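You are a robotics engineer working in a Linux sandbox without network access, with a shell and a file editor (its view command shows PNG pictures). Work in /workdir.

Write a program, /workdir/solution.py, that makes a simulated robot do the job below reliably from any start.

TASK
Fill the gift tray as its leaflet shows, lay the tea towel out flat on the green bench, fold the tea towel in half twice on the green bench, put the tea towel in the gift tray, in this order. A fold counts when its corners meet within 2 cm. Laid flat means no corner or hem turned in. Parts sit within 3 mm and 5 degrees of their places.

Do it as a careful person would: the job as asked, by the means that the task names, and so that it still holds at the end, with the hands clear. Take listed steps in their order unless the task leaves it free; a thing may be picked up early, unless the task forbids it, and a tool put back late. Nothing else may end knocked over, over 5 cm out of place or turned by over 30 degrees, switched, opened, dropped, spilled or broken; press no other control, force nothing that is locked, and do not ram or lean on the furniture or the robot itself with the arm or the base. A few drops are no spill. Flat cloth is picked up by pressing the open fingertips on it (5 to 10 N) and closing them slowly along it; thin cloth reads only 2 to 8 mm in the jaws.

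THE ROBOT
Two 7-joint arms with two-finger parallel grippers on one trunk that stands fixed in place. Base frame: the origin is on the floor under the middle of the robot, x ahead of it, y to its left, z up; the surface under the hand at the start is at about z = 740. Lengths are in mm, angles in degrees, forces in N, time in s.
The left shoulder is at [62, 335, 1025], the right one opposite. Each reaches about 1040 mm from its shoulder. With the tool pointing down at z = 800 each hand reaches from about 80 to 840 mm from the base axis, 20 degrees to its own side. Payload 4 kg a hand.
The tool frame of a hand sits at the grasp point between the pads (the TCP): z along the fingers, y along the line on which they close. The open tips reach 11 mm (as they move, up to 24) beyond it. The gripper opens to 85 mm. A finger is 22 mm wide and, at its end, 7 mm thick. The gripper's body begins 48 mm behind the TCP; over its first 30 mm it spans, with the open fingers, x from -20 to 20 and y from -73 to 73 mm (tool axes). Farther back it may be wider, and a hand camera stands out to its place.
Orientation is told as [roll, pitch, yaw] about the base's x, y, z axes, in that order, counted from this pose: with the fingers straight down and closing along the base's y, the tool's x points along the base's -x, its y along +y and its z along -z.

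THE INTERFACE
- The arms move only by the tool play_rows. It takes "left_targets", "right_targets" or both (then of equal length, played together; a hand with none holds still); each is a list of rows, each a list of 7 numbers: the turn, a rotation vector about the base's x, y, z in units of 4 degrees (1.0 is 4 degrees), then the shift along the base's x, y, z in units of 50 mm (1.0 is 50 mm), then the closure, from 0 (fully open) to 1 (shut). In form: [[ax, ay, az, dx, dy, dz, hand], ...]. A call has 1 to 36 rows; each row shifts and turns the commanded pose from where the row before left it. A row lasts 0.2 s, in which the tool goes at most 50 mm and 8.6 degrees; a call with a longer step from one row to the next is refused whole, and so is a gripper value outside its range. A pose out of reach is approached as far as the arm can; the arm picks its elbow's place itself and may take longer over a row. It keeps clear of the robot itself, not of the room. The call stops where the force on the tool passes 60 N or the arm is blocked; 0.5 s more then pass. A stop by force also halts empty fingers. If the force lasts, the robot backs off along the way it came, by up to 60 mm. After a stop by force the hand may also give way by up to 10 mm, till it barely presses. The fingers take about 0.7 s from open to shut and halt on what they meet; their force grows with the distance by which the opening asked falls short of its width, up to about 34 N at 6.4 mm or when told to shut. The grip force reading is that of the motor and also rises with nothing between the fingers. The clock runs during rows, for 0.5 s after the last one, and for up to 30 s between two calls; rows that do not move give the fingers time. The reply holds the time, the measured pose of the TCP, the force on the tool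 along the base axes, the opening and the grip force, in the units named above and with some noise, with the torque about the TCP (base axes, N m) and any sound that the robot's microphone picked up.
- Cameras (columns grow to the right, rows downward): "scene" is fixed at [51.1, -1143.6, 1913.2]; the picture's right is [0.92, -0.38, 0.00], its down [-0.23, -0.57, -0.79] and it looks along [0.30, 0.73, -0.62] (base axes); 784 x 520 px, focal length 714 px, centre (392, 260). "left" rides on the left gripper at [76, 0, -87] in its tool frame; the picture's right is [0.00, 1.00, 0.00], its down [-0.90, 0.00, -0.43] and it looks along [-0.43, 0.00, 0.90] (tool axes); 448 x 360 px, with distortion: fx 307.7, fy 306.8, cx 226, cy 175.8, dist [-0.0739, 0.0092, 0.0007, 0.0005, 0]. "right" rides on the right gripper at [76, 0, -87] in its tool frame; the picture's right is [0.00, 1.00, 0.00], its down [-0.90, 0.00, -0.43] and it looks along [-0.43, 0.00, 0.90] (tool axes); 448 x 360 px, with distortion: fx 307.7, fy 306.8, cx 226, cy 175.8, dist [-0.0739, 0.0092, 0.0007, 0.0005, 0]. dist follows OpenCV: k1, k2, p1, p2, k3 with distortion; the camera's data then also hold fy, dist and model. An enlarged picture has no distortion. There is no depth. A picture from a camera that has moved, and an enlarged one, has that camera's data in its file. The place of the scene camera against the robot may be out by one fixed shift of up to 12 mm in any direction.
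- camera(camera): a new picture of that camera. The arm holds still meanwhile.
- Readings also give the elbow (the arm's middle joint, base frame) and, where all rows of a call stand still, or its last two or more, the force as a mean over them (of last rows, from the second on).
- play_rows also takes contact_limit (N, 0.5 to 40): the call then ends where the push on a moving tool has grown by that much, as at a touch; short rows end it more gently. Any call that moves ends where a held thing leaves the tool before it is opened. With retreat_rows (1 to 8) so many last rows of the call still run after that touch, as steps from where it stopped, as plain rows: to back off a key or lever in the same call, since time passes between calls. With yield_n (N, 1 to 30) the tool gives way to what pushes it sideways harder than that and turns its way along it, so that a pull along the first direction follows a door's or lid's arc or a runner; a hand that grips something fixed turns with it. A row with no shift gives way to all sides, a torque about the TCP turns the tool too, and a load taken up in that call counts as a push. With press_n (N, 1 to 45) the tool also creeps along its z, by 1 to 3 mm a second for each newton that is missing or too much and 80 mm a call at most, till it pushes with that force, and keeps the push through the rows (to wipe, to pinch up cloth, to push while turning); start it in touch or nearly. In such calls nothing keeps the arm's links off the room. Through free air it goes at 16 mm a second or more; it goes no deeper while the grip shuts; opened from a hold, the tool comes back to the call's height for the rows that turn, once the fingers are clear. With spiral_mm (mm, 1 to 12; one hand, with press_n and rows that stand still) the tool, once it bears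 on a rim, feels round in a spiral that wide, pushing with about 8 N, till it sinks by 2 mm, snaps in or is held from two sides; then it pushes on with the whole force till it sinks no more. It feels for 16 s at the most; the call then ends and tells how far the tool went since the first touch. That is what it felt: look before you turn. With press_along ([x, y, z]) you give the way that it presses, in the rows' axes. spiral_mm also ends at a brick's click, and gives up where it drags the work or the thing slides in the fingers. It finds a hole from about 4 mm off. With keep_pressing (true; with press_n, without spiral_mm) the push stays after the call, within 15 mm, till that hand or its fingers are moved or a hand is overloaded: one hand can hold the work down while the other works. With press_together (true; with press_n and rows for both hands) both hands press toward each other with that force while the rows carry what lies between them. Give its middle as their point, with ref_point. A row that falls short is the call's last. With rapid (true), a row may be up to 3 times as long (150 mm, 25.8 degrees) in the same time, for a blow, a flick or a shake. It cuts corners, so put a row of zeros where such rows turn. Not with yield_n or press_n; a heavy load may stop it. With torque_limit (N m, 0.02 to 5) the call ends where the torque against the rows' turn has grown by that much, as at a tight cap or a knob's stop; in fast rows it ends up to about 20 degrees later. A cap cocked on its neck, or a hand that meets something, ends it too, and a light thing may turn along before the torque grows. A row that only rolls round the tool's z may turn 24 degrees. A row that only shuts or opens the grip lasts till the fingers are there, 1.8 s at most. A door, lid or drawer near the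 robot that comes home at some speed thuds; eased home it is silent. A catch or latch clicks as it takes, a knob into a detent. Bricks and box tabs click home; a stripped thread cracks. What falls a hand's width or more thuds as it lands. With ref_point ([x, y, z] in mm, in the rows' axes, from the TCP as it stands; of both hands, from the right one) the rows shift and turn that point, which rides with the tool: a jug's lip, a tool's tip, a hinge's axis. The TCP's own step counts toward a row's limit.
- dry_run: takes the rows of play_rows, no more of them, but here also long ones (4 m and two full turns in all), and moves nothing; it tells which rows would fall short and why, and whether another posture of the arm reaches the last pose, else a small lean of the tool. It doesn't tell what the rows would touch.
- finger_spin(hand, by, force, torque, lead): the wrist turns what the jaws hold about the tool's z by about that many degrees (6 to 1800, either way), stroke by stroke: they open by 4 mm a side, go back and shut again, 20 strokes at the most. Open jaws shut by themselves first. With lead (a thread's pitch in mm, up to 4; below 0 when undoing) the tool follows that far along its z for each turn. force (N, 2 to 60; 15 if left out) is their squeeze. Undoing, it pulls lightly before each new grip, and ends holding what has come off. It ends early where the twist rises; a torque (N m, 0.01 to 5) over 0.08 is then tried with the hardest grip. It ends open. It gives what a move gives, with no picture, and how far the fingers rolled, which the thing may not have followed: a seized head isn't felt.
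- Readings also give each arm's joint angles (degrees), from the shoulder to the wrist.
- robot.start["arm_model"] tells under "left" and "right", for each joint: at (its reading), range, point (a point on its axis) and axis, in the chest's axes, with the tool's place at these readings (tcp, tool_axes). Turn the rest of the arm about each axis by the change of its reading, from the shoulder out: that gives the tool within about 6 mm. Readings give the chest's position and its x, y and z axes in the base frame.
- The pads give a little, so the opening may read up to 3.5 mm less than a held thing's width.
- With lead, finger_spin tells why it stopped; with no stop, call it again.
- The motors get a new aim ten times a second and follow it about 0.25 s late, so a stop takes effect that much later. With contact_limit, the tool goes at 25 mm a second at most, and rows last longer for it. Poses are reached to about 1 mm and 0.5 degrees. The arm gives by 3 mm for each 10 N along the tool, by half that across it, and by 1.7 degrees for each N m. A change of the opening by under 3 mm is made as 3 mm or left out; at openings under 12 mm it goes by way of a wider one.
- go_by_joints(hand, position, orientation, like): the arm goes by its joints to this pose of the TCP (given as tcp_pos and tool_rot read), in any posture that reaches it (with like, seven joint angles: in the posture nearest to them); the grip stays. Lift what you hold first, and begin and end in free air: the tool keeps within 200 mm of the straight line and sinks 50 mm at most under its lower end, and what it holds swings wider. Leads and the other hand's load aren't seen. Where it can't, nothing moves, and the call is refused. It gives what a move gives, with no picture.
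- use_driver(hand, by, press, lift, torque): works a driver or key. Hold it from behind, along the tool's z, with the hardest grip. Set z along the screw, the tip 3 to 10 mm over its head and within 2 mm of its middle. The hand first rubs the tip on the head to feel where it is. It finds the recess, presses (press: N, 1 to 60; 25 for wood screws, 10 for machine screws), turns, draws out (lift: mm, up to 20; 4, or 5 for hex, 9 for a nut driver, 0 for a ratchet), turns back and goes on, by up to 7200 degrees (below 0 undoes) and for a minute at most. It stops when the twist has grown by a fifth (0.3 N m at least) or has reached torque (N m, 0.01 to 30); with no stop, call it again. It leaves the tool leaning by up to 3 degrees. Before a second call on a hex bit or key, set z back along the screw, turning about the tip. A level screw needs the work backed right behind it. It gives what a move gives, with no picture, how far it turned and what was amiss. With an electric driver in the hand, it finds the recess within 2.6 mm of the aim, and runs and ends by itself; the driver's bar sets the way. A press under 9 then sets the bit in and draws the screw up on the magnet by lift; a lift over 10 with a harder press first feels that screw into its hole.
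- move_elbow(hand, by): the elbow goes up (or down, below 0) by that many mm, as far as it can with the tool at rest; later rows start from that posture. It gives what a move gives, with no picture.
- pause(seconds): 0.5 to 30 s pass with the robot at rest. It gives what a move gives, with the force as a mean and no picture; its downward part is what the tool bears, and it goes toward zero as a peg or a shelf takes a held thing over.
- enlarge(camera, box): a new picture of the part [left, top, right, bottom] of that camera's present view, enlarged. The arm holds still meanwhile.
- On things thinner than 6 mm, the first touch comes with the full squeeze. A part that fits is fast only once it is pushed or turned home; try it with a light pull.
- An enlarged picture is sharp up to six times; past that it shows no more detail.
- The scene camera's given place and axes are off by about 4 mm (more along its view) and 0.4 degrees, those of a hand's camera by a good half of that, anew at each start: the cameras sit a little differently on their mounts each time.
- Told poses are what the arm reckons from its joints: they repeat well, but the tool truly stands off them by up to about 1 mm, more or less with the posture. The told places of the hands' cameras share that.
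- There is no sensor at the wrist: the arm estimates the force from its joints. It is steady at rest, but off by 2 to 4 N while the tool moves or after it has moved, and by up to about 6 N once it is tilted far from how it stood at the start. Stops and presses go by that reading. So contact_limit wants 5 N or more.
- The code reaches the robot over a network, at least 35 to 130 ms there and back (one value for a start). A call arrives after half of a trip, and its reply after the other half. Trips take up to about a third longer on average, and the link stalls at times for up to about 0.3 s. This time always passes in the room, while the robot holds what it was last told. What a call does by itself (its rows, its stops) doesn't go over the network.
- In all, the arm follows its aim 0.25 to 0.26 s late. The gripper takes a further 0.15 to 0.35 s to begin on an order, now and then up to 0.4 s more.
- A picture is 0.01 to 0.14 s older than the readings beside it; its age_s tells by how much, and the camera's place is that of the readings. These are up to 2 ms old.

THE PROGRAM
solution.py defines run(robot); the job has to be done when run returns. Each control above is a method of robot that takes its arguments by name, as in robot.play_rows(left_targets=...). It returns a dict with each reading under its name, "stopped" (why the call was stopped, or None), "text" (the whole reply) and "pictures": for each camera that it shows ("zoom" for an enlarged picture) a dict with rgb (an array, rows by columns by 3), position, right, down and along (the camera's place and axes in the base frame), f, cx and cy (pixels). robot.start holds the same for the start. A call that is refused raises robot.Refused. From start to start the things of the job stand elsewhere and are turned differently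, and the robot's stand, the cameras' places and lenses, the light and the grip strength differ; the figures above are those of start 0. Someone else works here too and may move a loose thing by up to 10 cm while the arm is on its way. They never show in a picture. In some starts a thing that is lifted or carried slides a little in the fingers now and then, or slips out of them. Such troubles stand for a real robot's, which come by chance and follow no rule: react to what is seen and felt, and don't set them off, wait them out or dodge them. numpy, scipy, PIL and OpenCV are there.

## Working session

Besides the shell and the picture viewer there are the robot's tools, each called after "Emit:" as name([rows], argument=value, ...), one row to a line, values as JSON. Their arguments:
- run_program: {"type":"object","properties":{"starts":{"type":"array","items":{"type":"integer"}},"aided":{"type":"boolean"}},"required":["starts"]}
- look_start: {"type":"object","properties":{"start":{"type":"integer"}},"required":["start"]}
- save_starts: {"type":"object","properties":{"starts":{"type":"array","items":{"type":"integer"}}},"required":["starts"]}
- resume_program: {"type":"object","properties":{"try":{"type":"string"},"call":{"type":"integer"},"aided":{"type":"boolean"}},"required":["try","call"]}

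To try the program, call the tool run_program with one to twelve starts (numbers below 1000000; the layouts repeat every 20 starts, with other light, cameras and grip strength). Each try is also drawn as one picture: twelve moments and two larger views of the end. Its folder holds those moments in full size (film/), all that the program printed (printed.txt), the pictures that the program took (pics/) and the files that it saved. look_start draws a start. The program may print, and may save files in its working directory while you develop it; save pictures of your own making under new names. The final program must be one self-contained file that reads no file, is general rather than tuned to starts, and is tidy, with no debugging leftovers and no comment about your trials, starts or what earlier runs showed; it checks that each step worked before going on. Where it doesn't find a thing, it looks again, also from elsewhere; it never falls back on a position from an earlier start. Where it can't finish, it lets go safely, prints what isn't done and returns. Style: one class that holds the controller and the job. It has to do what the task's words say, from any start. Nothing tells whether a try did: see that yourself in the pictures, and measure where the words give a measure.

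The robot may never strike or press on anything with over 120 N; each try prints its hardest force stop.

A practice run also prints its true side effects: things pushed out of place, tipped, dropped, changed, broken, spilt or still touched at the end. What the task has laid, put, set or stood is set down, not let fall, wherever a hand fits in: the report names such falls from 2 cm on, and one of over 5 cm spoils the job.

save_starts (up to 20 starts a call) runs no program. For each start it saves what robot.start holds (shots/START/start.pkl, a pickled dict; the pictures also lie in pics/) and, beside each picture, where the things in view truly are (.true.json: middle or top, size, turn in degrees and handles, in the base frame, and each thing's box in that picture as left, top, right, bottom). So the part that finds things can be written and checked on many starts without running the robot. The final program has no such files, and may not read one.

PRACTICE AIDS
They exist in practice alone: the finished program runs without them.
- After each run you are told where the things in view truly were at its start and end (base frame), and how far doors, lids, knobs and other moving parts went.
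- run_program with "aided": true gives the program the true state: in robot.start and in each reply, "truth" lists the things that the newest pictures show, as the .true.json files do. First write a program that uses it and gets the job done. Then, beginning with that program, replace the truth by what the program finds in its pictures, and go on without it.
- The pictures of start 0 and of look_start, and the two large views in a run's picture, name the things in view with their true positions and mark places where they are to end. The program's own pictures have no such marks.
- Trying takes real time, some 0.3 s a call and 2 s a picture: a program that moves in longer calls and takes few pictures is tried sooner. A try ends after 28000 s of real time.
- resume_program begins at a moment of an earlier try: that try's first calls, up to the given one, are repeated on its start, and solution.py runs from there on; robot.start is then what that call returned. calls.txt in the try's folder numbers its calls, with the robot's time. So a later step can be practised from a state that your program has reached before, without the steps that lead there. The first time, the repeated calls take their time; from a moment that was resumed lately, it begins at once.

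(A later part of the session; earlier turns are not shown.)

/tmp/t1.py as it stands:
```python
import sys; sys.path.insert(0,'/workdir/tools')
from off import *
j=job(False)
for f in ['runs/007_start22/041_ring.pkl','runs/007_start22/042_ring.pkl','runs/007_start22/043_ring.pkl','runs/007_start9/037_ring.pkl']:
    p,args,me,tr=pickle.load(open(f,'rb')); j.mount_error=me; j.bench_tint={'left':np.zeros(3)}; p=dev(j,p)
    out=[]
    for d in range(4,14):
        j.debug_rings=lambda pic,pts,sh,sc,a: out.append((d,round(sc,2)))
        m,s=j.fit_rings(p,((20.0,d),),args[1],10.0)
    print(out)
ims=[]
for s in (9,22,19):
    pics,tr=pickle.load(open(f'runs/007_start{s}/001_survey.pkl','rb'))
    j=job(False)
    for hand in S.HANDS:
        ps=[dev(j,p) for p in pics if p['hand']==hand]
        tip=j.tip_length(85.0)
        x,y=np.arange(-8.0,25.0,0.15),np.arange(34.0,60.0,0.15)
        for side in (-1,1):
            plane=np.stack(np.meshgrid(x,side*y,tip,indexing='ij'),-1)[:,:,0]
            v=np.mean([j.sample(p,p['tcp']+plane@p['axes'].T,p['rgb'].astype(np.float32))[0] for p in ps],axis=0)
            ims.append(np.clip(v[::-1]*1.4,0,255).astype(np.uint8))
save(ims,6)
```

```bash
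cd /workdir && cat exp/t_common.py exp/t1.py exp/all.py exp/m6.py; cat dev/dbg.py
```

```text
def transfer(j, shape, which, inset, depth, roll, held):
    j.steps.append('tray')
    a,b,c,d=j.squared(shape)
    corner,other,size={'near':(a,d,217.0),'far':(b,c,217.0),'right':(d,c,147.0)}[which]
    outward=j.unit(corner-other); inward=j.leftward(outward); inward*=np.sign(inward@((a+b+c+d)/4-corner))
    grip=Grip(corner,outward,inset,inward,depth+10.0,depth,roll)
    j.park('right')
    j.pinch({'left':grip})
    along=j.direction(j.tray[2]+90.0); along*=np.sign(along[0])
    turn=j.wrap(j.heading(along)-j.heading(shape.ahead))
    R=Rotation.from_euler('z',turn,degrees=True).as_matrix()[:2,:2]
    length=size-held; start=j.tip('left')[:2]; yaw=j.upright('left')[0]
    foot=start+length*inward
    def on_arc(foot,way,angle,floor): return j.at(foot+(length-6.0)*np.cos(np.radians(angle))*way,floor+(length-6.0)*np.sin(np.radians(angle)))
    for angle,lean in ((25.0,8.0),(55.0,18.0)):
        j.carry({'left':(on_arc(foot,-inward,angle,BENCH+4),j.leaning(yaw,lean*inward))},step=20.0)
    j.carry({'left':(j.at(foot-25*inward,BENCH+length+105.0),j.leaning(yaw,20*inward))},step=25.0,still=2)
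    j.debug_held('packet',['left']); j.show('packet',j.call('camera',camera='scene')['pictures']['scene']['rgb'])
    side=(j.grip_point(grip)-(a+b+c+d)/4)@outward
    way=-R@inward; foot=j.tray_point(COMPARTMENT[0])+R@(side*outward+size/2*inward); yaw+=turn
    j.carry({'left':(j.at(foot,BENCH+length+105.0),j.leaning(yaw,-10*way))},step=25.0)
    j.raise_elbow()
    j.carry({'left':(j.at(foot+0*way,BENCH+length+25.0),None)},step=20.0,still=3)
    j.debug_held('packet over',['left'])
    for angle,share in ((82.0,1.0),(60.0,1.0),(35.0,0.8),(15.0,0.6)):
        j.carry({'left':(on_arc(foot,way,angle,BENCH+TRAY_FLOOR+3),j.leaning(yaw,-10*share*way))},step=16.0)
    j.carry({'left':(j.at(foot+length*way,BENCH+TRAY_FLOOR+10.0),j.leaning(yaw,-4*way))},step=12.0,still=1)
    j.debug_held('down',['left'])
    j.let_go(['left'],way,40.0,[(on,up,1.0) for on,up in ((2,0),(5,1),(10,2),(15,3),(15,12),(15,30),(15,65))])
    j.debug_held('free',['left'])
    j.lies_in_tray()
def experiment(j):
    j.refind(); j.plan_bench(); j.steps.append('fold')
    shape=j.view_towel()
    transfer(j,shape,*ARGS)
def transfer(j, shape, which, inset, depth, roll, held):
    j.steps.append('tray')
    a,b,c,d=j.squared(shape)
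    corner,other,size={'near':(a,d,217.0),'far':(b,c,217.0),'right':(d,c,147.0)}[which]
    outward=j.unit(corner-other); inward=j.leftward(outward); inward*=np.sign(inward@((a+b+c+d)/4-corner))
    grip=Grip(corner,outward,inset,inward,depth+10.0,depth,roll)
    j.park('right')
    j.pinch({'left':grip})
    along=j.direction(j.tray[2]+90.0); along*=np.sign(along[0])
    turn=j.wrap(j.heading(along)-j.heading(shape.ahead))
    R=Rotation.from_euler('z',turn,degrees=True).as_matrix()[:2,:2]
    length=size-held; start=j.tip('left')[:2]; yaw=j.upright('left')[0]
    foot=start+length*inward
    def on_arc(foot,way,angle,floor): return j.at(foot+(length-6.0)*np.cos(np.radians(angle))*way,floor+(length-6.0)*np.sin(np.radians(angle)))
    for angle,lean in ((25.0,8.0),(55.0,18.0)):
        j.carry({'left':(on_arc(foot,-inward,angle,BENCH+4),j.leaning(yaw,lean*inward))},step=20.0)
    j.carry({'left':(j.at(foot-25*inward,BENCH+length+105.0),j.leaning(yaw,20*inward))},step=25.0,still=2)
    j.debug_held('packet',['left']); j.show('packet',j.call('camera',camera='scene')['pictures']['scene']['rgb'])
    side=(j.grip_point(grip)-(a+b+c+d)/4)@outward
    way=-R@inward; foot=j.tray_point(COMPARTMENT[0])+R@(side*outward+size/2*inward); yaw+=turn
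    j.carry({'left':(j.at(foot,BENCH+length+105.0),j.leaning(yaw,-10*way))},step=25.0)
    j.raise_elbow()
    j.carry({'left':(j.at(foot+0*way,BENCH+length+25.0),None)},step=20.0,still=3)
    j.debug_held('packet over',['left'])
    for angle,share in ((82.0,1.0),(60.0,1.0),(35.0,0.8),(15.0,0.6)):
        j.carry({'left':(on_arc(foot,way,angle,BENCH+TRAY_FLOOR+3),j.leaning(yaw,-10*share*way))},step=16.0)
    j.carry({'left':(j.at(foot+length*way,BENCH+TRAY_FLOOR+10.0),j.leaning(yaw,-4*way))},step=12.0,still=1)
    j.debug_held('down',['left'])
    j.let_go(['left'],way,40.0,[(on,up,1.0) for on,up in ((2,0),(5,1),(10,2),(15,3),(15,12),(15,30),(15,65))])
    j.debug_held('free',['left'])
    j.lies_in_tray()
def experiment(j):
    j.refind(); j.plan_bench(); j.steps.append('fold')
    shape=j.view_towel()
    transfer(j,shape,*ARGS)
ARGS=('near',50.0,55.0,5.0,45.0)
def experiment(j):
    j.style=j.variant()%6; j.note('R style',j.style)
    real=j.view_towel; n=[0]
    class Stop(Exception): pass
    def view():
        n[0]+=1
        if j.steps[-1:]==['tray']: raise Stop()
        shape=real()
        if n[0]>11 or (j.steps[-2:]==['fold','fold'] and not j.is_folded(shape,2) and j.put_in_tray(shape) is not None): raise Stop()
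        return shape
    j.view_towel=view
    try: j.run()
    except Stop: pass
def experiment(j):
    j.refind(); j.plan_bench(); j.steps.append('fold')
    shape=j.view_towel(); j.is_folded(shape,1); j.note('R HALF',j.n)
    j.fold_second(shape)
    shape=j.view_towel(); j.is_folded(shape,2); j.note('R PACKET',j.n)


import json, pickle, time, traceback
np.set_printoptions(precision=1, suppress=True, linewidth=250)
class Dev(GiftTrayJob):
    shots = 2; press = 8; style = 0; creep = 0.4
    def __init__(self, robot):
        self.f = open('log.txt', 'w'); self.n = 0; self.truth = {}; self.t0 = time.time(); self.k = 0
        super().__init__(robot); self.take(robot.start)
    def take(self, r):
        for o in r.get('truth') or []:
            self.truth[o['name'] + ('_top' if 'top' in o else '')] = o
    def note(self, *a):
        print('#', *a, file=self.f, flush=True)
    def call(self, control, **k):
        self.n += 1
        try: r = super().call(control, **k)
        except Exception as e:
            self.note('REFUSED', control, e); self.n -= 1; raise
        self.take(r)
        if 'left_tcp_pos' in r:
            hs = [h for h in HANDS if h + '_targets' in k or k.get('hand') == h] or HANDS
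            o = {a: b for a, b in k.items() if 'targets' not in a}
            s = f"[{self.n} t{r['t']:.0f}] " + ('' if control == 'play_rows' else control + ' ') + (str(o) if o else '')
            for h in hs:
                s += f" {h[0].upper()} p{r[h+'_tcp_pos']} a{[round(v) for v in r[h+'_tool_rot'][::-1]]} F{r[h+'_wrist_force']} o{r[h+'_opening']} g{r[h+'_gripper_force']} j3={r[h+'_joint angles'][2]:.0f} j7={r[h+'_joint angles'][6]:.0f} ey={r[h+'_elbow'][1]:.0f}".replace(', ', ' ')
            extra = [l for l in r['text'].split('\n') if not l.startswith(('t:', 'left_', 'right_', 'chest', 'left joints', 'right joints'))]
            print(s, ' | '.join(extra), file=self.f, flush=True)
        return r
    def dump(self, name, obj):
        self.k += 1; pickle.dump(obj, open(f'{self.k:03d}_{name}.pkl', 'wb'))
    def show(self, name, im):
        self.k += 1; cv2.imwrite(f'{self.k:03d}_{name}.jpg', np.clip(im, 0, 255).astype(np.uint8)[:, :, ::-1]); self.note('saved', f'{self.k:03d}_{name}')
    def true_towel(self):
        if not self.truth: return None
        t = self.truth.get('tea towel')
        if t: self.note('TRUE towel', np.array(t['own_corners']).astype(int).tolist(), t['lies_open'], t['top_z']); return np.array(t['own_corners'])
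def run(robot):
    j = Dev(robot)
    try: experiment(j)
    except Exception: j.note(traceback.format_exc()); print('CRASH', traceback.format_exc()[-300:])
    j.note('real time', round(time.time() - j.t0))
def _debug_rings(self, picture, pts, share, score, args):
    self.dump('ring', ({k: v for k, v in picture.items() if k not in ('tint', 'free')}, args, self.mount_error, dict(self.truth))); self.k -= 1
    im = picture['rgb'].copy()
    im[picture['free'] < 0.5] //= 2
    for u, v in self.project(picture, pts[::2]):
        cv2.circle(im, (int(round(u)), int(round(v))), 1, (255, 0, 255), -1)
    cv2.putText(im, f'{share:.2f} {score:.2f}', (5, 350), 0, 0.6, (255, 255, 0), 2)
    self.show('ring', im)
Dev.debug_rings = _debug_rings
NAMES = dict(zip(PARTS, ['candle tin', 'tin lid', 'match jar', 'jar cork', 'beeswax votive']))
def _true_part(self, name):
    o = self.truth.get(NAMES[name])
    if o: self.note('TRUE', name, o['centre'], o['foot_top_z'], 'tilt', o['tilt'], 'yaw', o['yaw'])
def _true_tray_frame(self, p):
    o = self.truth.get('gift tray')
    if not o: return None
    a = self.direction(o['yaw']); d = p[:2] - o['centre'][:2]
    return np.array([d @ a, d @ [-a[1], a[0]]])
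Dev.true_part = _true_part; Dev.true_tray_frame = _true_tray_frame

def _resume(self):
    for h in HANDS: self.closure[h] = 1.0 if self.opening(h) < 12 else 1 - min(self.opening(h) / 85, 1)
Dev.resume = _resume
def _variant(self):
    import os
    for k in range(40):
        try: os.mkdir(f'/workdir/tmp_v/{k}'); return k
        except FileExistsError: continue
Dev.variant = _variant
def _true_line(self):
    t = self.truth.get('tea towel')
    if not t: return ''
    c = np.array(t['own_corners']); d = [round(np.linalg.norm(c[a] - c[b])) for a, b in ((0, 1), (3, 2), (0, 3), (1, 2), (0, 2), (1, 3))]
    return f"TRUE {c.astype(int).tolist()} open {t['lies_open']} top {t['top_z']:.0f} d {d}".replace(', ', ',')
Dev.true_line = _true_line
def _rgb(t):
    g = np.exp(t[..., 2] + 5.0); return np.clip(np.dstack([g * np.exp(t[..., 0] - .23), g, g * np.exp(t[..., 1] - .21)]), 0, 255).astype(np.uint8)
def _debug_shape(self, pictures, tints, seen, mask):
    self.dump('shape', ([{k: v for k, v in p.items() if k not in ('tint', 'free')} for p in pictures], dict(self.truth), self.mount_error, self.bench_tint)); self.k -= 1
    im = _rgb(tints) * seen[..., None].astype(np.uint8)
    im[mask & ~ndimage.binary_erosion(mask)] = (0, 0, 255)
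    t = self.truth.get('tea towel')
    for c in (t['own_corners'] if t else []):
        i, k = ((np.array(c[:2]) - MAP_ORIGIN) / CELL).round().astype(int); cv2.circle(im, (int(k), int(i)), 3, (255, 255, 0), 1)
    lo = 100 if not mask.any() or self.grid[mask][:, 1].mean() < 150 else 290
    self.show('shape', np.ascontiguousarray(im[10:290, lo:lo + 400][::-1, ::-1])); self.note('R view', self.true_line())
Dev.debug_shape = _debug_shape
def _debug_corner(self, picture, guess, corner):
    im = picture['rgb'].copy()
    for p, col in ((guess, (0, 0, 255)), (corner, (255, 255, 0))):
        if p is not None: cv2.circle(im, tuple(int(v) for v in self.project(picture, self.at(p, 743.0))), 4, col, 1)
    self.show('corner', im)
    t = self.truth.get('tea towel'); near = None
    if t and corner is not None:
        c = np.array(t['own_corners']); near = (c - self.at(corner, 740))[np.argsort(np.linalg.norm(c[:, :2] - corner, axis=1))[:2]].round().tolist()
    self.note('corner', guess, corner, 'true minus seen', near)
Dev.debug_corner = _debug_corner
def _debug_held(self, what, hands):
    if self.truth:
        if not hands: self.call('camera', camera='left')
        for h in list(hands)[:self.shots if what.split()[0] in ('down','free','packet') or self.steps[-1:] != ['diagonal'] else 0]: self.show(what.split()[0], self.call('camera', camera=h)['pictures'][h]['rgb'])
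    self.note('R', what, self.n, [self.opening(h) for h in hands], [self.tip(h).round().astype(int).tolist() for h in hands], self.true_line())
Dev.debug_held = _debug_held
def _refind(self):
    self.resume(); self.survey(); self.placed = [s[0] for s in STEPS]; self.done = [JOBS[0]]
    for name, well, _ in STEPS: self.places[name] = self.at(self.tray_point(WELLS[well][0]), BENCH + SEAT[name] + PARTS[name].height)
Dev.refind = _refind
```

```bash
cd /workdir && cat dev/10_head.py dev/20_arms.py dev/40_room.py
```

```text
"""Fill the gift tray, then spread the tea towel, fold it twice and lay it in the tray.

Lengths are in mm and angles in degrees, in the robot's base frame. A hand's attitude is
(yaw, tilt, lean): a turn about the vertical, about the line on which the fingers close and
across that line. All seeing is done with the cameras on the hands.
"""
import contextlib
import itertools
from collections import namedtuple

import cv2
import numpy as np
from scipy import ndimage, optimize
from scipy.spatial.transform import Rotation

JOBS = ("fill the gift tray", "lay the tea towel out flat", "fold the tea towel twice", "put the tea towel in the tray")

BENCH = 740.0
HANDS = ("left", "right")
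SIDE = {"left": 1.0, "right": -1.0}
SHOULDER = {"left": np.array([62.0, 335.0, 1025.0]), "right": np.array([62.0, -335.0, 1025.0])}
CAMERA = np.array([76.0, 0.0, -87.0])  # in the tool frame
CAMERA_PITCH = 25.5
WRIST = 309.0  # from the TCP back to the wrist's bend
FULL_OPENING = 85.0
TIP_FRONT = 8.7  # where the camera sees the fingertips' rounded front edge, along the tool's x
HOME = {  # position, attitude and joint angles
    "left": ((450.0, 240.0, 1110.0), (90.0, 0.0, 0.0), (22.0, 11.0, 12.0, 84.0, -2.0, 85.0, 77.0)),
    "right": ((470.0, -170.0, 1110.0), (-90.0, 0.0, 0.0), (24.0, 16.0, 0.0, 78.0, 0.0, 86.0, 66.0)),
}
DOWN = np.diag([-1.0, 1.0, -1.0])
UP = np.array([0.0, 0.0, 1.0])
AHEAD = np.array([1.0, 0.0])

# The map of the bench: cell [i, j] lies at MAP_ORIGIN + CELL * (i, j).
MAP_ORIGIN, MAP_SHAPE, CELL = np.array([140.0, -720.0]), (430, 690), 2.0

# A tint is (log red/green, log blue/green) less that of the bench.
WOOD = (0.38, -0.08)

# rings: (radius, depth under the top) of the edges seen from above; grip: how far the
# fingertips come down the side; spot: radius and depth of the patch that has the tint.
Part = namedtuple("Part", "radius height grip rings tint spot")
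PARTS = {
    "tin": Part(25.0, 42.0, 19.0, ((25.0, 0.0),), (0.26, 0.10), (22.0, 3.0)),
    "lid": Part(28.5, 12.0, 9.0, ((28.0, 0.3),), (0.50, -0.30), (26.0, 0.0)),
    "jar": Part(17.0, 58.0, 24.0, ((17.0, 0.3), (14.5, 0.3)), (0.85, 0.14), (9.0, 12.0)),
    "cork": Part(16.5, 22.0, 9.0, ((16.2, 0.3), (16.5, 11.0)), (0.45, -0.12), (14.0, 3.0)),
    "votive": Part(20.0, 40.0, 21.0, ((20.0, 0.0),), (0.46, -0.82), (18.0, 10.0)),
}

# The tray's first axis points from its middle to the insert with the wells.
TRAY_HALF, TRAY_HEIGHT, TRAY_FLOOR, INSERT_TOP, INSERT_EDGE = 140.0, 30.0, 4.0, 22.0, 60.0
WELLS = {"tin": ((97.0, 81.0), 26.3), "jar": ((97.0, -4.5), 17.7), "votive": ((97.0, -85.0), 21.2)}
CHAMFER = 1.6
COMPARTMENT = (-38.0, 0.0), (188.0, 264.0)  # the free room beside the insert: middle and size

# The leaflet's steps: a part, the well it goes to, and for a closure the part that it is pressed on.
STEPS = (("tin", "tin", None), ("lid", "tin", "tin"), ("jar", "jar", None), ("cork", "jar", "jar"), ("votive", "votive", None))
SEAT = {"tin": 8.0, "lid": 41.0, "jar": 8.0, "cork": 56.0, "votive": 8.0}  # each part's foot over the bench when it is home

LENGTH, WIDTH = 434.0, 290.0  # the towel
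DIAGONAL_TRAIL = 305.0  # a towel that is dragged by a corner trails at least this far behind the hand
# The towel's outline after 0, 1 and 2 folds: its least and its greatest size across and along x, and how blunt a corner may be.
OUTLINES = (((423.0, 280.0), (446.0, 301.0), 11.0), ((281.0, 204.0), (308.0, 230.0), 15.0), ((125.0, 200.0), (165.0, 238.0), 26.0))
INSET = 24.0  # how far from a corner the towel is held
LAYER = 2.0  # the cloth's thickness

# corners: near left, far left, far right, near right; left and ahead: the ways that its sides run.
Shape = namedtuple("Shape", "mask points stripes corners left ahead")
# A pinch this far in from a corner; the fingers stand this wide open and close along across. With no depth, the
# corner's tip lies between them. Else one finger starts on the bench and the other this deep in from a hem.
Grip = namedtuple("Grip", "corner outward inset across width depth roll", defaults=(0.0, 0.0))


class Failed(Exception):
    """A step that could not be done."""


class GiftTrayJob:
    def __init__(self, robot):
        self.robot = robot
        self.state = robot.start
        self.closure = {hand: 0.0 for hand in HANDS}
        self.mount_error = {hand: np.zeros(3) for hand in HANDS}
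        self.bench_tint = {}
        self.grid = MAP_ORIGIN + CELL * np.stack(np.indices(MAP_SHAPE), -1)
        self.places = {}
        self.placed = []
        self.load = np.zeros((0, 3))
        self.clicked = False
        self.tray = None
        self.heights = None
        self.heap = None
        self.front = None
        self.back = None
        self.zone = None
        self.spot = None
        self.steps = []
        self.done = []

    # ------------------------------------------------------------------ moving

    def call(self, control, **arguments):
        reply = getattr(self.robot, control)(**arguments)
        if "left_tcp_pos" in reply:
            self.state = reply
            self.clicked |= any(word in str(reply.get("heard", "")) for word in ("snap", "click"))
        return reply

    def position(self, hand):
        return np.array(self.state[hand + "_tcp_pos"], float)

    def axes(self, hand):
        return Rotation.from_euler("xyz", self.state[hand + "_tool_rot"], degrees=True).as_matrix() @ DOWN

    def attitude(self, hand):
        return np.array(self.state[hand + "_tool_rot"][::-1], float)

    def opening(self, hand):
        return self.state[hand + "_opening"]

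    @staticmethod
    def axes_of(attitude):
        return Rotation.from_euler("xyz", np.asarray(attitude, float)[..., ::-1], degrees=True).as_matrix() @ DOWN

    @staticmethod
    def wrap(angle):
        return (angle + 180.0) % 360.0 - 180.0

    @staticmethod
    def heading(vector):
        return np.degrees(np.arctan2(vector[1], vector[0]))

    @staticmethod
    def direction(angle):
        return np.array([np.cos(np.radians(angle)), np.sin(np.radians(angle))])

    @staticmethod
    def unit(vector):
        return np.asarray(vector, float) / max(np.linalg.norm(vector), 1e-9)

    @staticmethod
    def leftward(vector):
        return np.array([-vector[1], vector[0]], float)

    @staticmethod
    def at(point, height):
        return np.array([point[0], point[1], height], float)

    @staticmethod
    def other(hand):
        return "right" if hand == "left" else "left"

    def tip(self, hand):
        """Where the shut fingertips are."""
        return self.position(hand) + self.tip_length(0.0) * self.axes(hand)[:, 2]

    def pose(self, tip, attitude, opening=0.0):
        """The pose that has the middle between the fingertips at this point."""
        return np.asarray(tip, float) - self.tip_length(opening) * self.axes_of(attitude)[:, 2], np.asarray(attitude, float)

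    def leaning(self, yaw, lean):
        """The attitude of a hand whose wrist leans from over the fingertips; lean is a level vector as long as the angle."""
        turn = Rotation.from_rotvec(self.at(self.leftward(lean), 0.0), degrees=True)
        return (turn * Rotation.from_euler("z", yaw, degrees=True)).as_euler("xyz", degrees=True)[::-1]

    def upright(self, hand):
        """A hand's attitude as the yaw and the lean that leaning takes."""
        axes = self.axes(hand)
        lean = -self.unit(axes[:2, 2]) * np.degrees(np.arccos(min(-axes[2, 2], 1.0)))
        return self.heading(-(self.axes_of(self.leaning(0.0, -lean)) @ DOWN @ axes)[:, 0]), lean

    def free_yaw(self, hand, position, yaw):
        """The yaw counted from the middle of the range that the last joint has at this place."""
        middle = self.heading(position[:2] - SHOULDER[hand][:2]) + (192.0 if hand == "left" else -192.0)
        return self.wrap(yaw - middle)

    def yaw_change(self, hand, position, yaw):
        """The turn that leads to this yaw at this place and keeps the last joint in its range."""
        here, now = self.position(hand), self.attitude(hand)[0]
        swing = self.wrap(self.heading(position[:2] - SHOULDER[hand][:2]) - self.heading(here[:2] - SHOULDER[hand][:2]))
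        joint = self.state[hand + "_joint angles"][6] * (-1.0 if hand == "left" else 1.0)
        turns = self.wrap(yaw - now) + np.array([0.0, -360.0, 360.0])
        return turns[np.argmin(np.maximum(np.abs(joint + turns - swing), 160.0) + 0.01 * np.abs(turns))]

    def reaches(self, hand, position, attitude):
        """Whether the arm has this pose well within its range."""
        wrist = position - WRIST * self.axes_of(attitude)[:, 2] - SHOULDER[hand]
        return 258.0 < np.linalg.norm(wrist) < 715.0 and abs(self.free_yaw(hand, position, attitude[0])) < 145.0

    def play(self, paths, still=0, **options):
        """Takes each hand through its list of (position, attitude) poses, one pose a row."""
        rows = {}
        for hand, path in paths.items():
            position, axes, rows[hand] = self.position(hand), self.axes(hand), []
            for target, attitude in path:
                turned = self.axes_of(attitude)
                turn = np.degrees(Rotation.from_matrix(turned @ axes.T).as_rotvec())
                rows[hand].append([*(turn / 4.0), *((target - position) / 50.0), self.closure[hand]])
                position, axes = target, turned
            rows[hand] += [[0.0] * 6 + [self.closure[hand]]] * still
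        return self.play_rows(rows, **options)

    def play_rows(self, rows, **options):
        count = len(next(iter(rows.values())))
        size = int(np.ceil(count / np.ceil(count / 36)))
        for first in range(0, count, size):
            targets = {hand + "_targets": np.array(part[first:first + size], float).tolist() for hand, part in rows.items()}
            reply = self.call("play_rows", **targets, **options)
            if reply["stopped"]:
                break
        return reply

    def move(self, goals, step=45.0, still=0, **options):
        """Moves the hands together on straight lines; a goal is (position, attitude), None keeps either."""
        spans, count = {}, 1
        for hand, (position, attitude) in goals.items():
            here, now = self.position(hand), self.attitude(hand)
            position = here if position is None else np.asarray(position, float)
            turn = np.zeros(3)
            if attitude is not None:
                turn = np.array([self.yaw_change(hand, position, attitude[0]), *(np.array(attitude[1:]) - now[1:])])
            spans[hand] = here, position - here, now, turn
            sweep = np.hypot(abs(turn[0]) + 0.5 * abs(turn[2]), np.abs(turn[1:]).sum())
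            count = max(count, int(np.ceil(max(np.linalg.norm(position - here) / step, sweep / 8.0))))
        parts = np.arange(1, count + 1) / count
        paths = {hand: [(here + part * shift, now + part * turn) for part in parts] for hand, (here, shift, now, turn) in spans.items()}
        return self.play(paths, still, **options)

    def go(self, hand, position=None, attitude=None, **options):
        return self.move({hand: (position, attitude)}, **options)

    def shift(self, hand, by, **options):
        return self.go(hand, self.position(hand) + by, **options)

    def settle(self, *hands):
        return self.play({hand: [] for hand in hands}, still=2)

    def set_opening(self, hands, width, rows=1):
        """Takes the fingers to this width, in as many rows."""
        target = float(np.clip(1.0 - width / FULL_OPENING, 0.0, 1.0))
        steps = {hand: np.linspace(1.0 - min(self.opening(hand) / FULL_OPENING, 1.0), target, rows + 1)[1:] for hand in hands}
        self.closure.update({hand: target for hand in hands})
        return self.play_rows({hand: [[0.0] * 6 + [value] for value in steps[hand]] for hand in hands})

    # ------------------------------------------------------------------ keeping clear

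    def outline(self, opening):
        """Points on the outside of a hand, its wrist and the part that it carries, in the tool frame."""
        half, tip = opening / 2, self.tip_length(opening)
        points = [[x, side * y, z] for side in (-1, 1) for x, y, z in (
            (11, half, tip), (-11, half, tip), (11, half + 8, tip), (-11, half + 8, tip), (0, half + 14, tip - 6),
            (17, half + 33, tip - 42), (-17, half + 33, tip - 42), (17, 70, -62), (-17, 70, -62), (0, 75, -90),
            (20, 12, -48), (-20, 12, -48), (-56, 20, -82), (-56, 20, -120), (68, 16, -94), (93, 16, -82),
            (101, 16, -103), (83, 48, -140))]
        for back, radius in ((105, 40), (200, 40), (310, 52)):
            points += [[*(radius * self.direction(angle)), -back] for angle in range(0, 360, 45)]
        return np.vstack([points, self.load])

    def obstacles(self, near, skip=(), towel=True):
        """What stands around a place, as columns (x, y, top)."""
        heights = np.maximum(self.heights, BENCH + self.heap) if towel else self.heights.copy()
        for name, top in self.places.items():
            if name not in skip:
                inside = np.linalg.norm(self.grid - top[:2], axis=-1) < PARTS[name].radius + 2
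                heights[inside] = np.maximum(heights[inside], top[2])
        grid, heights = self.grid[::2, ::2], ndimage.maximum_filter(heights, 2)[::2, ::2]
        keep = (heights > BENCH + 1) & (np.linalg.norm(grid - near[:2], axis=-1) < 230)
        return np.vstack([np.column_stack([grid[keep], heights[keep]]), [near[0], near[1], 0.0]]).astype(np.float32)

    def clearance(self, columns, position, attitude, opening):
        points = (position + self.outline(opening) @ self.axes_of(attitude).T).astype(np.float32)
        gaps = points[:, None] - columns[columns[:, 2] > points[:, 2].min() - 40]
        gaps[..., 2] = np.maximum(gaps[..., 2], 0.0)
        return float(np.sqrt((gaps ** 2).sum(axis=-1).min(initial=1600.0)))

    def best_attitude(self, hand, point, reach, opening, tilts, skip=(), prefer=90.0):
        """The (merit, attitude) that leaves most room when the spot at reach along the fingers is at the point."""
        columns, options = self.obstacles(point, skip), [(-np.inf, None)]
        for tilt in tilts:
            for yaw in range(0, 360, 10):
                attitude = np.array([yaw, tilt, 0.0])
                position = point - reach * self.axes_of(attitude)[:, 2]
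                if self.reaches(hand, position, attitude) and self.reaches(hand, position + 100 * UP, attitude):
                    room = min(self.clearance(columns, position, attitude, opening), 14.0)
                    options.append((room - 0.02 * abs(self.wrap(yaw - prefer)) - 0.2 * abs(tilt), attitude))
        return max(options, key=lambda option: option[0])

    def rise(self, height=930.0):
        """Lifts whichever hands are lower than this, straight up."""
        low = {hand: (self.at(self.position(hand), height), None) for hand in HANDS if self.position(hand)[2] < height - 5}
        if low:
            self.move(low)

    def raise_elbow(self):
        """Keeps the left elbow from sinking outward to the wall."""
        if self.state["left_joint angles"][2] < -8.0:
            self.call("move_elbow", hand="left", by=120)

    def travel(self, hand, position, attitude, still=0, skip=()):
        """Goes up, across and down to a pose, by way of the bench's middle where the straight way is tight."""
        here, now = self.position(hand), self.attitude(hand)
        turn = np.array([self.yaw_change(hand, position, attitude[0]), attitude[1] - now[1], attitude[2] - now[2]])
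        routes = []
        for lift in (0.0, 20.0, 40.0, 70.0, 110.0):
            level = max(here[2], position[2]) + lift
            start, end = (self.at(here, level), now), (self.at(position, level), now + turn)
            middle = self.at(np.clip((here[:2] + position[:2]) / 2, (400, -200), (480, 220)), level)
            routes += [[start, end], [start, (middle, now), (middle, now + turn), end]]
        rooms = []
        for route in routes:
            rooms.append(min(self.room_along(hand, first, second, skip) for first, second in zip(route, route[1:])))
            if rooms[-1] > 8.0:
                break
        self.note('travel', hand, position, attitude, np.array(rooms))  #DBG
        stops = [*routes[int(np.argmax(np.array(rooms) - 0.3 * np.arange(len(rooms))))], (position, attitude)]
        stops = [stop for stop, before in zip(stops, [(here, now)] + stops)
                 if np.linalg.norm(stop[0] - before[0]) + np.abs(self.wrap(stop[1] - before[1])).sum() > 0.5] or stops[-1:]
        for number, stop in enumerate(stops, 1):
            reply = self.go(hand, *stop, still=still if number == len(stops) else 0)
            if reply["stopped"]:
                return False
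        return True

    def room_along(self, hand, first, second, skip):
        count = 2 + int(np.linalg.norm(second[0] - first[0]) / 40 + abs(second[1][0] - first[1][0]) / 20)
        room = np.inf
        for part in np.linspace(0.0, 1.0, count):
            position, attitude = (a + part * (b - a) for a, b in zip(first, second))
            wrist = np.linalg.norm(position - WRIST * self.axes_of(attitude)[:, 2] - SHOULDER[hand])
            room = min(room, wrist - 245.0, self.clearance(self.obstacles(position, skip), position, attitude, self.opening(hand)))
        return room
```

```bash
cd /workdir && cat dev/30_see.py
```

```text
    # ------------------------------------------------------------------ seeing

    def picture(self, hand, around=None, radius=None):
        """A new picture from a hand at rest; with a point and a radius, that spot enlarged."""
        if around is None:
            picture = dict(self.call("camera", camera=hand)["pictures"][hand])
        else:
            lens = self.lens(hand, self.position(hand), self.axes(hand))
            size = np.array(lens["rgb"].shape[1::-1], float)
            half = np.minimum(radius * lens["f"] / ((around - lens["position"]) @ lens["along"]) * size / size[1], size / 2)
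            middle = np.clip(self.project(lens, around), half, size - half)
            box = [int(value) for value in (*(middle - half), *(middle + half))]
            picture = dict(self.call("enlarge", camera=hand, box=box)["pictures"]["zoom"])
        return self.develop(picture, hand, self.position(hand), self.opening(hand))

    def lens(self, hand, position, axes):
        """The data of a hand's camera for some pose of the tool."""
        turned = axes @ Rotation.from_euler("y", -CAMERA_PITCH, degrees=True).as_matrix()
        return dict(self.robot.start["pictures"][hand], position=position + axes @ (CAMERA + self.mount_error[hand]),
                    right=turned[:, 1], down=-turned[:, 0], along=turned[:, 2])

    def develop(self, picture, hand, position, opening):
        """Adds the tool's pose, the tints and the mask of what the hand's own fingers leave free."""
        axes = np.column_stack([-picture["down"], picture["right"], picture["along"]])
        axes = axes @ Rotation.from_euler("y", CAMERA_PITCH, degrees=True).as_matrix()
        picture.update(hand=hand, tcp=position, axes=axes, opening=opening,
                       position=position + axes @ (CAMERA + self.mount_error[hand]))
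        logs = np.log(cv2.GaussianBlur(picture["rgb"].astype(np.float32), (0, 0), 0.6) + 4.0)
        tint = np.dstack([logs[..., 0] - logs[..., 1], logs[..., 2] - logs[..., 1], logs[..., 1]])
        if hand not in self.bench_tint:
            green = (tint[..., 0] + tint[..., 1] < -0.25) & (tint[..., 0] < -0.1) & (tint[..., 2] > 4.1)
            self.bench_tint[hand] = np.median(tint[green], axis=0)
        picture["tint"] = tint - self.bench_tint[hand]
        free = np.ones(tint.shape[:2], np.uint8)
        half, tip = opening / 2, self.tip_length(opening)
        pad = (13.0, ((half - 0.5, tip + 1), (half + 17, tip + 1), (half - 0.5, tip - 40), (half + 17, tip - 40)))
        knuckle = (20.0, ((half + 4, tip - 36), (half + 38, tip - 34), (half, tip - 50), (80.0, -62.0)))
        for width, corners in (pad, knuckle):
            for side in (-1.0, 1.0):
                outline = np.array([[x, side * y, z] for x in (-width, width) for y, z in corners])
                pixels = np.clip(self.project(picture, position + outline @ axes.T), -20000, 20000)
                cv2.fillConvexPoly(free, cv2.convexHull(pixels.astype(np.int32)), 0)
        picture["free"] = free.astype(np.float32)
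        return picture

    def calibrate(self, hand, pictures):
        """Finds how far a camera is off its nominal place from where it sees the open fingers' dark pads."""
        tip = self.tip_length(FULL_OPENING)
        x, y = np.arange(-8.0, 17.0, 0.1), np.arange(33.0, 56.0, 0.1)
        corners = []
        for side in (-1.0, 1.0):
            plane = np.stack(np.meshgrid(x, side * y, tip, indexing="ij"), -1)[:, :, 0]
            view = np.max([self.sample(picture, picture["tcp"] + plane @ picture["axes"].T, "tint")[0][..., 2] for picture in pictures], axis=0)
            inner = y[np.argmin(ndimage.gaussian_filter1d(view[np.abs(x + 2) < 3].mean(axis=0), 3, order=1))]
            front = x[np.argmax(ndimage.gaussian_filter1d(view[:, np.abs(y - inner - 2.0) < 0.5].mean(axis=1), 3, order=1))]
            corners.append([front, side * inner])
        seen = np.mean(corners, axis=0)
        scale = (corners[1][1] - corners[0][1]) / FULL_OPENING
        true = np.array([*((TIP_FRONT, 0.0) - (seen - CAMERA[:2]) / scale), tip - (tip - CAMERA[2]) / scale])
        self.mount_error[hand] = np.clip(true - CAMERA, -5.0, 5.0)
        self.note('mount', hand, self.mount_error[hand], np.array(corners).ravel())  #DBG

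    @staticmethod
    def tip_length(opening):
        """How far the fingertips reach beyond the TCP."""
        return 24.3 - 0.93 * (57.0 - np.sqrt(57.0 ** 2 - (opening / 2 - 4.7) ** 2))

    @staticmethod
    def project(picture, points):
        offset = np.asarray(points, float) - picture["position"]
        depth = np.maximum(offset @ picture["along"], 1.0)
        x, y = offset @ picture["right"] / depth, offset @ picture["down"] / depth
        if "dist" in picture:
            k1, k2, p1, p2, k3 = picture["dist"]
            square = np.minimum(x * x + y * y, 1.5)
            gain = 1 + square * (k1 + square * (k2 + square * k3))
            x, y = (x * gain + 2 * p1 * x * y + p2 * (square + 2 * x * x),
                    y * gain + 2 * p2 * x * y + p1 * (square + 2 * y * y))
        return np.stack([picture["cx"] + picture["f"] * x, picture["cy"] + picture.get("fy", picture["f"]) * y], -1)

    def sample(self, picture, points, *layers):
        """The values of some layers of a picture where an array of points shows in it."""
        pixels = self.project(picture, points).astype(np.float32)
        return [cv2.remap(picture[layer] if isinstance(layer, str) else layer, pixels[..., 0], pixels[..., 1], cv2.INTER_LINEAR)
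                for layer in layers]

    def from_above(self, pictures, height, grid=None):
        """The tints on a level plane, each from the picture that sees it most steeply, and where any does."""
        grid = self.grid if grid is None else grid
        points = np.dstack([grid, np.full(grid.shape[:2], height)])
        tints, best = np.zeros(points.shape, np.float32), np.full(grid.shape[:2], np.inf)
        for picture in pictures:
            tint, free = self.sample(picture, points, "tint", "free")
            slant = np.linalg.norm(grid - picture["position"][:2], axis=-1) / (picture["position"][2] - height)
            better = (free > 0.99) & (slant < best)
            tints[better], best[better] = tint[better], slant[better]
        return tints, best < 1.3

    @staticmethod
    def likeness(tints, tint, spread):
        return np.exp(-((tints[..., 0] - tint[0]) ** 2 + (tints[..., 1] - tint[1]) ** 2) / spread ** 2).astype(np.float32)

    @staticmethod
    def is_green(tints):
        return (tints[..., 0] < 0.13) & (tints[..., 0] + 0.5 * tints[..., 1] < 0.13) & (np.abs(tints[..., 1] + 0.05) < 0.2)

    @staticmethod
    def is_red(tints):
        return (tints[..., 0] > 0.68) & (tints[..., 1] > -0.25)

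    @staticmethod
    def disc(radius, cell=CELL):
        size = int(np.ceil(radius / cell))
        return (np.hypot(*np.mgrid[-size:size + 1, -size:size + 1]) * cell <= radius).astype(np.uint8)

    @staticmethod
    def largest(mask):
        labels, count = ndimage.label(mask)
        return labels == 1 + np.argmax(np.bincount(labels.ravel())[1:]) if count else np.zeros(mask.shape, bool)

    def in_tray_frame(self, points):
        along = self.direction(self.tray[2])
        return (np.asarray(points)[..., :2] - self.tray[:2]) @ np.array([along, [-along[1], along[0]]]).T

    def tray_point(self, point):
        along = self.direction(self.tray[2])
        return self.tray[:2] + np.asarray(point) @ np.array([along, [-along[1], along[0]]])

    def find_tray(self, pictures):
        """The tray's middle and heading, from its wooden floor and rim around the green insert."""
        tints, seen = self.from_above(pictures, BENCH + TRAY_HEIGHT)
        wood = np.minimum(1.5 * self.likeness(tints, WOOD, 0.17), 1.0)
        image = np.where(seen, wood - self.is_green(tints), 0.0).astype(np.float32)

        def match(angle, scale):
            size = int(225 / CELL / scale)
            offsets = np.stack(np.mgrid[-size:size + 1, -size:size + 1], -1) * CELL * scale
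            along, across = offsets @ self.direction(angle), offsets @ self.direction(angle + 90)
            out = np.maximum(np.abs(along), np.abs(across))
            model = np.select([out > TRAY_HALF + 12, out > TRAY_HALF, out > TRAY_HALF - 8, along > INSERT_EDGE],
                              [0.0, -2.0, np.where(along > INSERT_EDGE, 6.0, 2.0), -0.6], 0.2).astype(np.float32)
            scores = cv2.filter2D(image[::scale, ::scale], -1, model, borderType=cv2.BORDER_CONSTANT) / np.abs(model).sum()
            best = np.unravel_index(np.argmax(scores), scores.shape)
            return scores[best], (*self.grid[::scale, ::scale][best], angle)

        angles = np.arange(0.0, 360.0, 4.0) if self.tray is None else self.tray[2] + np.arange(-24.0, 25.0, 4.0)
        rough = max(match(angle, 2) for angle in angles)[1][2]
        score, tray = max(match(angle, 1) for angle in np.arange(rough - 4.0, rough + 4.1, 0.5))
        self.note('tray', round(score, 2), np.array(tray))  #DBG
        return np.array(tray) if score > 0.45 else None

    def spot_part(self, name, pictures, base=BENCH):
        """Where a round patch of the part's tint and size stands clear of its surroundings."""
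        part, found = PARTS[name], []
        inner = self.disc(part.spot[0]).astype(np.float32)
        outer = self.disc(part.radius + 13).astype(np.float32)
        hole = self.disc(part.radius + 5)
        outer -= np.pad(hole, (len(outer) - len(hole)) // 2)
        for picture in pictures:
            tints, seen = self.from_above([picture], base + part.height - part.spot[1])
            like = self.likeness(tints, part.tint, 0.45 if name == "jar" else 0.16) * seen
            if name == "jar":
                like *= np.clip((tints[..., 0] - 0.3) / 0.25, 0.0, 1.0) * (tints[..., 1] > -0.08)
            around = 1.5 * like + 0.5 * (seen & ~self.is_green(tints))
            scores = cv2.filter2D(like, -1, inner / inner.sum()) - cv2.filter2D(around.astype(np.float32), -1, outer / outer.sum())
            scores[self.heights > BENCH + 45] = -1.0
            for other, place in self.places.items():
                if other != name and other in self.placed:
                    scores[np.linalg.norm(self.grid - place[:2], axis=-1) < 20] = -1.0
            best = np.unravel_index(np.argmax(scores), scores.shape)
            found.append((scores[best], *self.grid[best]))
        score, *place = max(found)
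        self.note('spot', name, np.round(np.array(found), 2).tolist())  #DBG
        return self.at(place, base + part.height) if score > 0.3 else None

    def fit_rings(self, picture, rings, guess, reach, ways=None, normal=UP):
        """Fits circles about one axis to the edges in a picture.

        Their middle is sought within reach of the guess along two ways (level ones if left out).
        Gives the middle and the share of the circles that lies on an edge.
        """
        image = cv2.GaussianBlur(picture["rgb"].astype(np.float32), (0, 0), 1.0)
        first = self.unit(np.cross([0.0, 1.0, 0.0], normal))
        plane = np.array([first, np.cross(normal, first)])
        ways = plane if ways is None else np.asarray(ways)
        spokes = self.direction(np.arange(0, 360, 4)).T @ plane
        outline = np.concatenate([radius * spokes - below * normal for radius, below in rings])
        spokes = np.tile(spokes, (len(rings), 1))

        def edges(middles, width):
            """The contrast across each arc of 20 degrees; clutter cancels out along an arc."""
            points = middles[:, None] + outline
            outside, free = self.sample(picture, points + width * spokes, image, "free")
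            inside, = self.sample(picture, points - width * spokes, image)
            step = (outside - inside) / (np.linalg.norm(outside + inside, axis=-1, keepdims=True) + 60.0)
            step = np.clip(step, -0.06, 0.06).reshape(len(middles), -1, 5, 3)
            contrast = np.maximum(np.linalg.norm(step.mean(axis=2), axis=-1) - 0.5 * np.linalg.norm(step.std(axis=2), axis=-1), 0.0)
            return np.where(free.reshape(step.shape[:3]).min(axis=2) > 0.99, contrast, np.nan)

        def score(middles, width):
            contrast = np.nan_to_num(edges(middles, width), nan=0.006)
            return (contrast / (contrast + 0.02)).mean(axis=1)

        steps = np.arange(-reach, reach + 0.1, 0.5)
        middles = guess + np.stack(np.meshgrid(steps, steps), -1).reshape(-1, 2) @ ways
        scores = np.concatenate([score(chunk, 0.5) for chunk in np.array_split(middles, 1 + len(middles) // 1000)])
        middle = middles[np.argmax(scores)]
        best = optimize.minimize(lambda v: -score((middle + v @ ways)[None], 0.3)[0], np.zeros(2), method="Nelder-Mead",
                                 options={"initial_simplex": 0.3 * np.eye(3, 2, -1), "xatol": 0.02})
        middle = middle + best.x @ ways
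        contrast = edges(middle[None], 0.5)[0].reshape(len(rings), -1)
        visible = ~np.isnan(contrast).any(axis=0)
        share = (contrast[:, visible].max(axis=0) > 0.012).sum() / max(visible.sum(), 0.6 * visible.size)
        self.debug_rings(picture, middle + outline, share, -best.fun, (rings, guess, reach, ways, normal))  #DBG
        return middle, share

    def take_posture(self):
        """Brings both arms over the bench with the elbows upright, clear of the wall."""
        self.set_opening(HANDS, FULL_OPENING)
        self.rise(1000.0)
        self.move({hand: home[:2] for hand, home in HOME.items()})
        for hand, (position, attitude, joints) in HOME.items():
            if abs(self.state[hand + "_joint angles"][2] - joints[2]) > 12.0:
                with contextlib.suppress(self.robot.Refused):
                    self.call("go_by_joints", hand=hand, position=list(position), orientation=list(attitude[::-1]), like=list(joints))

    def survey(self):
        """Looks over the bench with both hands and maps what stands on it."""
        self.take_posture()
        pictures = []
        for left, right in ((240, -170), (90, -370), (-60, -420)):
            self.move({"left": ((450, left, 1110), (90, 0, 0)), "right": ((470, right, 1110), (-90, 0, 0))}, still=2)
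            pictures += [self.picture(hand) for hand in HANDS]
        if self.heights is None:
            for hand in HANDS:
                self.calibrate(hand, [picture for picture in pictures if picture["hand"] == hand])
            pictures = [self.develop(picture, picture["hand"], picture["tcp"], picture["opening"]) for picture in pictures]
        self.map_bench(pictures)
        self.dump('survey', ([{k: v for k, v in p.items() if k not in ('tint', 'free')} for p in pictures], self.truth))  #DBG
        return pictures

    def map_bench(self, pictures):
        """Finds the bench's edges and the tray, and bounds the heights of the other large things."""
        tints, seen = self.from_above(pictures, BENCH)
        green = self.is_green(tints) & seen
        bench = self.largest(cv2.morphologyEx(green.astype(np.uint8), cv2.MORPH_OPEN, self.disc(3)))
        self.front = self.grid[np.argmax(bench.sum(axis=1) > 100), 0, 0] + 8.0
        wall = self.grid[0, np.flatnonzero(bench.sum(axis=0) > 8)[-1], 1] + 2.0
        tray = self.find_tray(pictures)
        self.tray = self.tray if tray is None else tray
        things = seen & ~green & (self.grid[..., 0] > self.front + 6) & (self.grid[..., 1] < wall - 14)
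        in_tray = np.zeros(MAP_SHAPE, bool)
        if self.tray is not None:
            out = np.abs(self.in_tray_frame(self.grid)).max(axis=-1)
            things &= out > TRAY_HALF + 18
            in_tray = out < TRAY_HALF + 2
            wall = max(wall, self.grid[in_tray][:, 1].max())
        towel = self.towel_mask(tints, seen)
        large = cv2.morphologyEx((things & ~towel).astype(np.uint8), cv2.MORPH_CLOSE, self.disc(4))
        large = cv2.morphologyEx(ndimage.binary_fill_holes(large).astype(np.uint8), cv2.MORPH_OPEN, self.disc(36))
        large = cv2.dilate(large, self.disc(16)) & things
        large = ndimage.binary_fill_holes(cv2.morphologyEx(large, cv2.MORPH_CLOSE, self.disc(4)))
        shirts = self.likeness(tints, PARTS["votive"].tint, 0.4) > 0.3
        self.heights = np.full(MAP_SHAPE, BENCH)
        labels, count = ndimage.label(large)
        for label in range(1, count + 1):
            thing = labels == label
            hidden = thing | ~seen
            top = 130.0 if shirts[thing].mean() > 0.5 else 270.0
            self.heights[thing] += np.minimum(20.0 + 2.0 * CELL * ndimage.distance_transform_edt(hidden), top)[thing]
        if self.tray is not None:
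            self.heights[in_tray] = BENCH + TRAY_HEIGHT
            self.heights[out < TRAY_HALF - 12] = BENCH + INSERT_TOP
            self.heights[(out < TRAY_HALF - 12) & (self.in_tray_frame(self.grid)[..., 0] < INSERT_EDGE - 4)] = BENCH + TRAY_FLOOR
        self.heights[self.grid[..., 1] > wall] = 2000.0
        self.heap = np.minimum(2.0 * CELL * ndimage.distance_transform_edt(towel), 100.0) + 15.0 * towel
        self.note('front', self.front, 'wall', wall)  #DBG

    def towel_mask(self, tints, seen, cell=CELL, least=2000.0):
        """The towel: the largest red patch, with the white stripes between."""
        red = self.is_red(tints) & seen
        near = cv2.dilate(red.astype(np.uint8), self.disc(13, cell)) > 0
        cloth = near & seen & (tints[..., 0] + tints[..., 1] > 0.24) & (tints[..., 1] > -0.06) | red
        cloth = cv2.morphologyEx(cloth.astype(np.uint8), cv2.MORPH_CLOSE, self.disc(2, cell))
        labels, count = ndimage.label(cloth)
        reds = np.bincount(labels[red], minlength=count + 1)
        reds[0] = 0
        return (labels == np.argmax(reds)) & (reds.max() * cell ** 2 > least)
```

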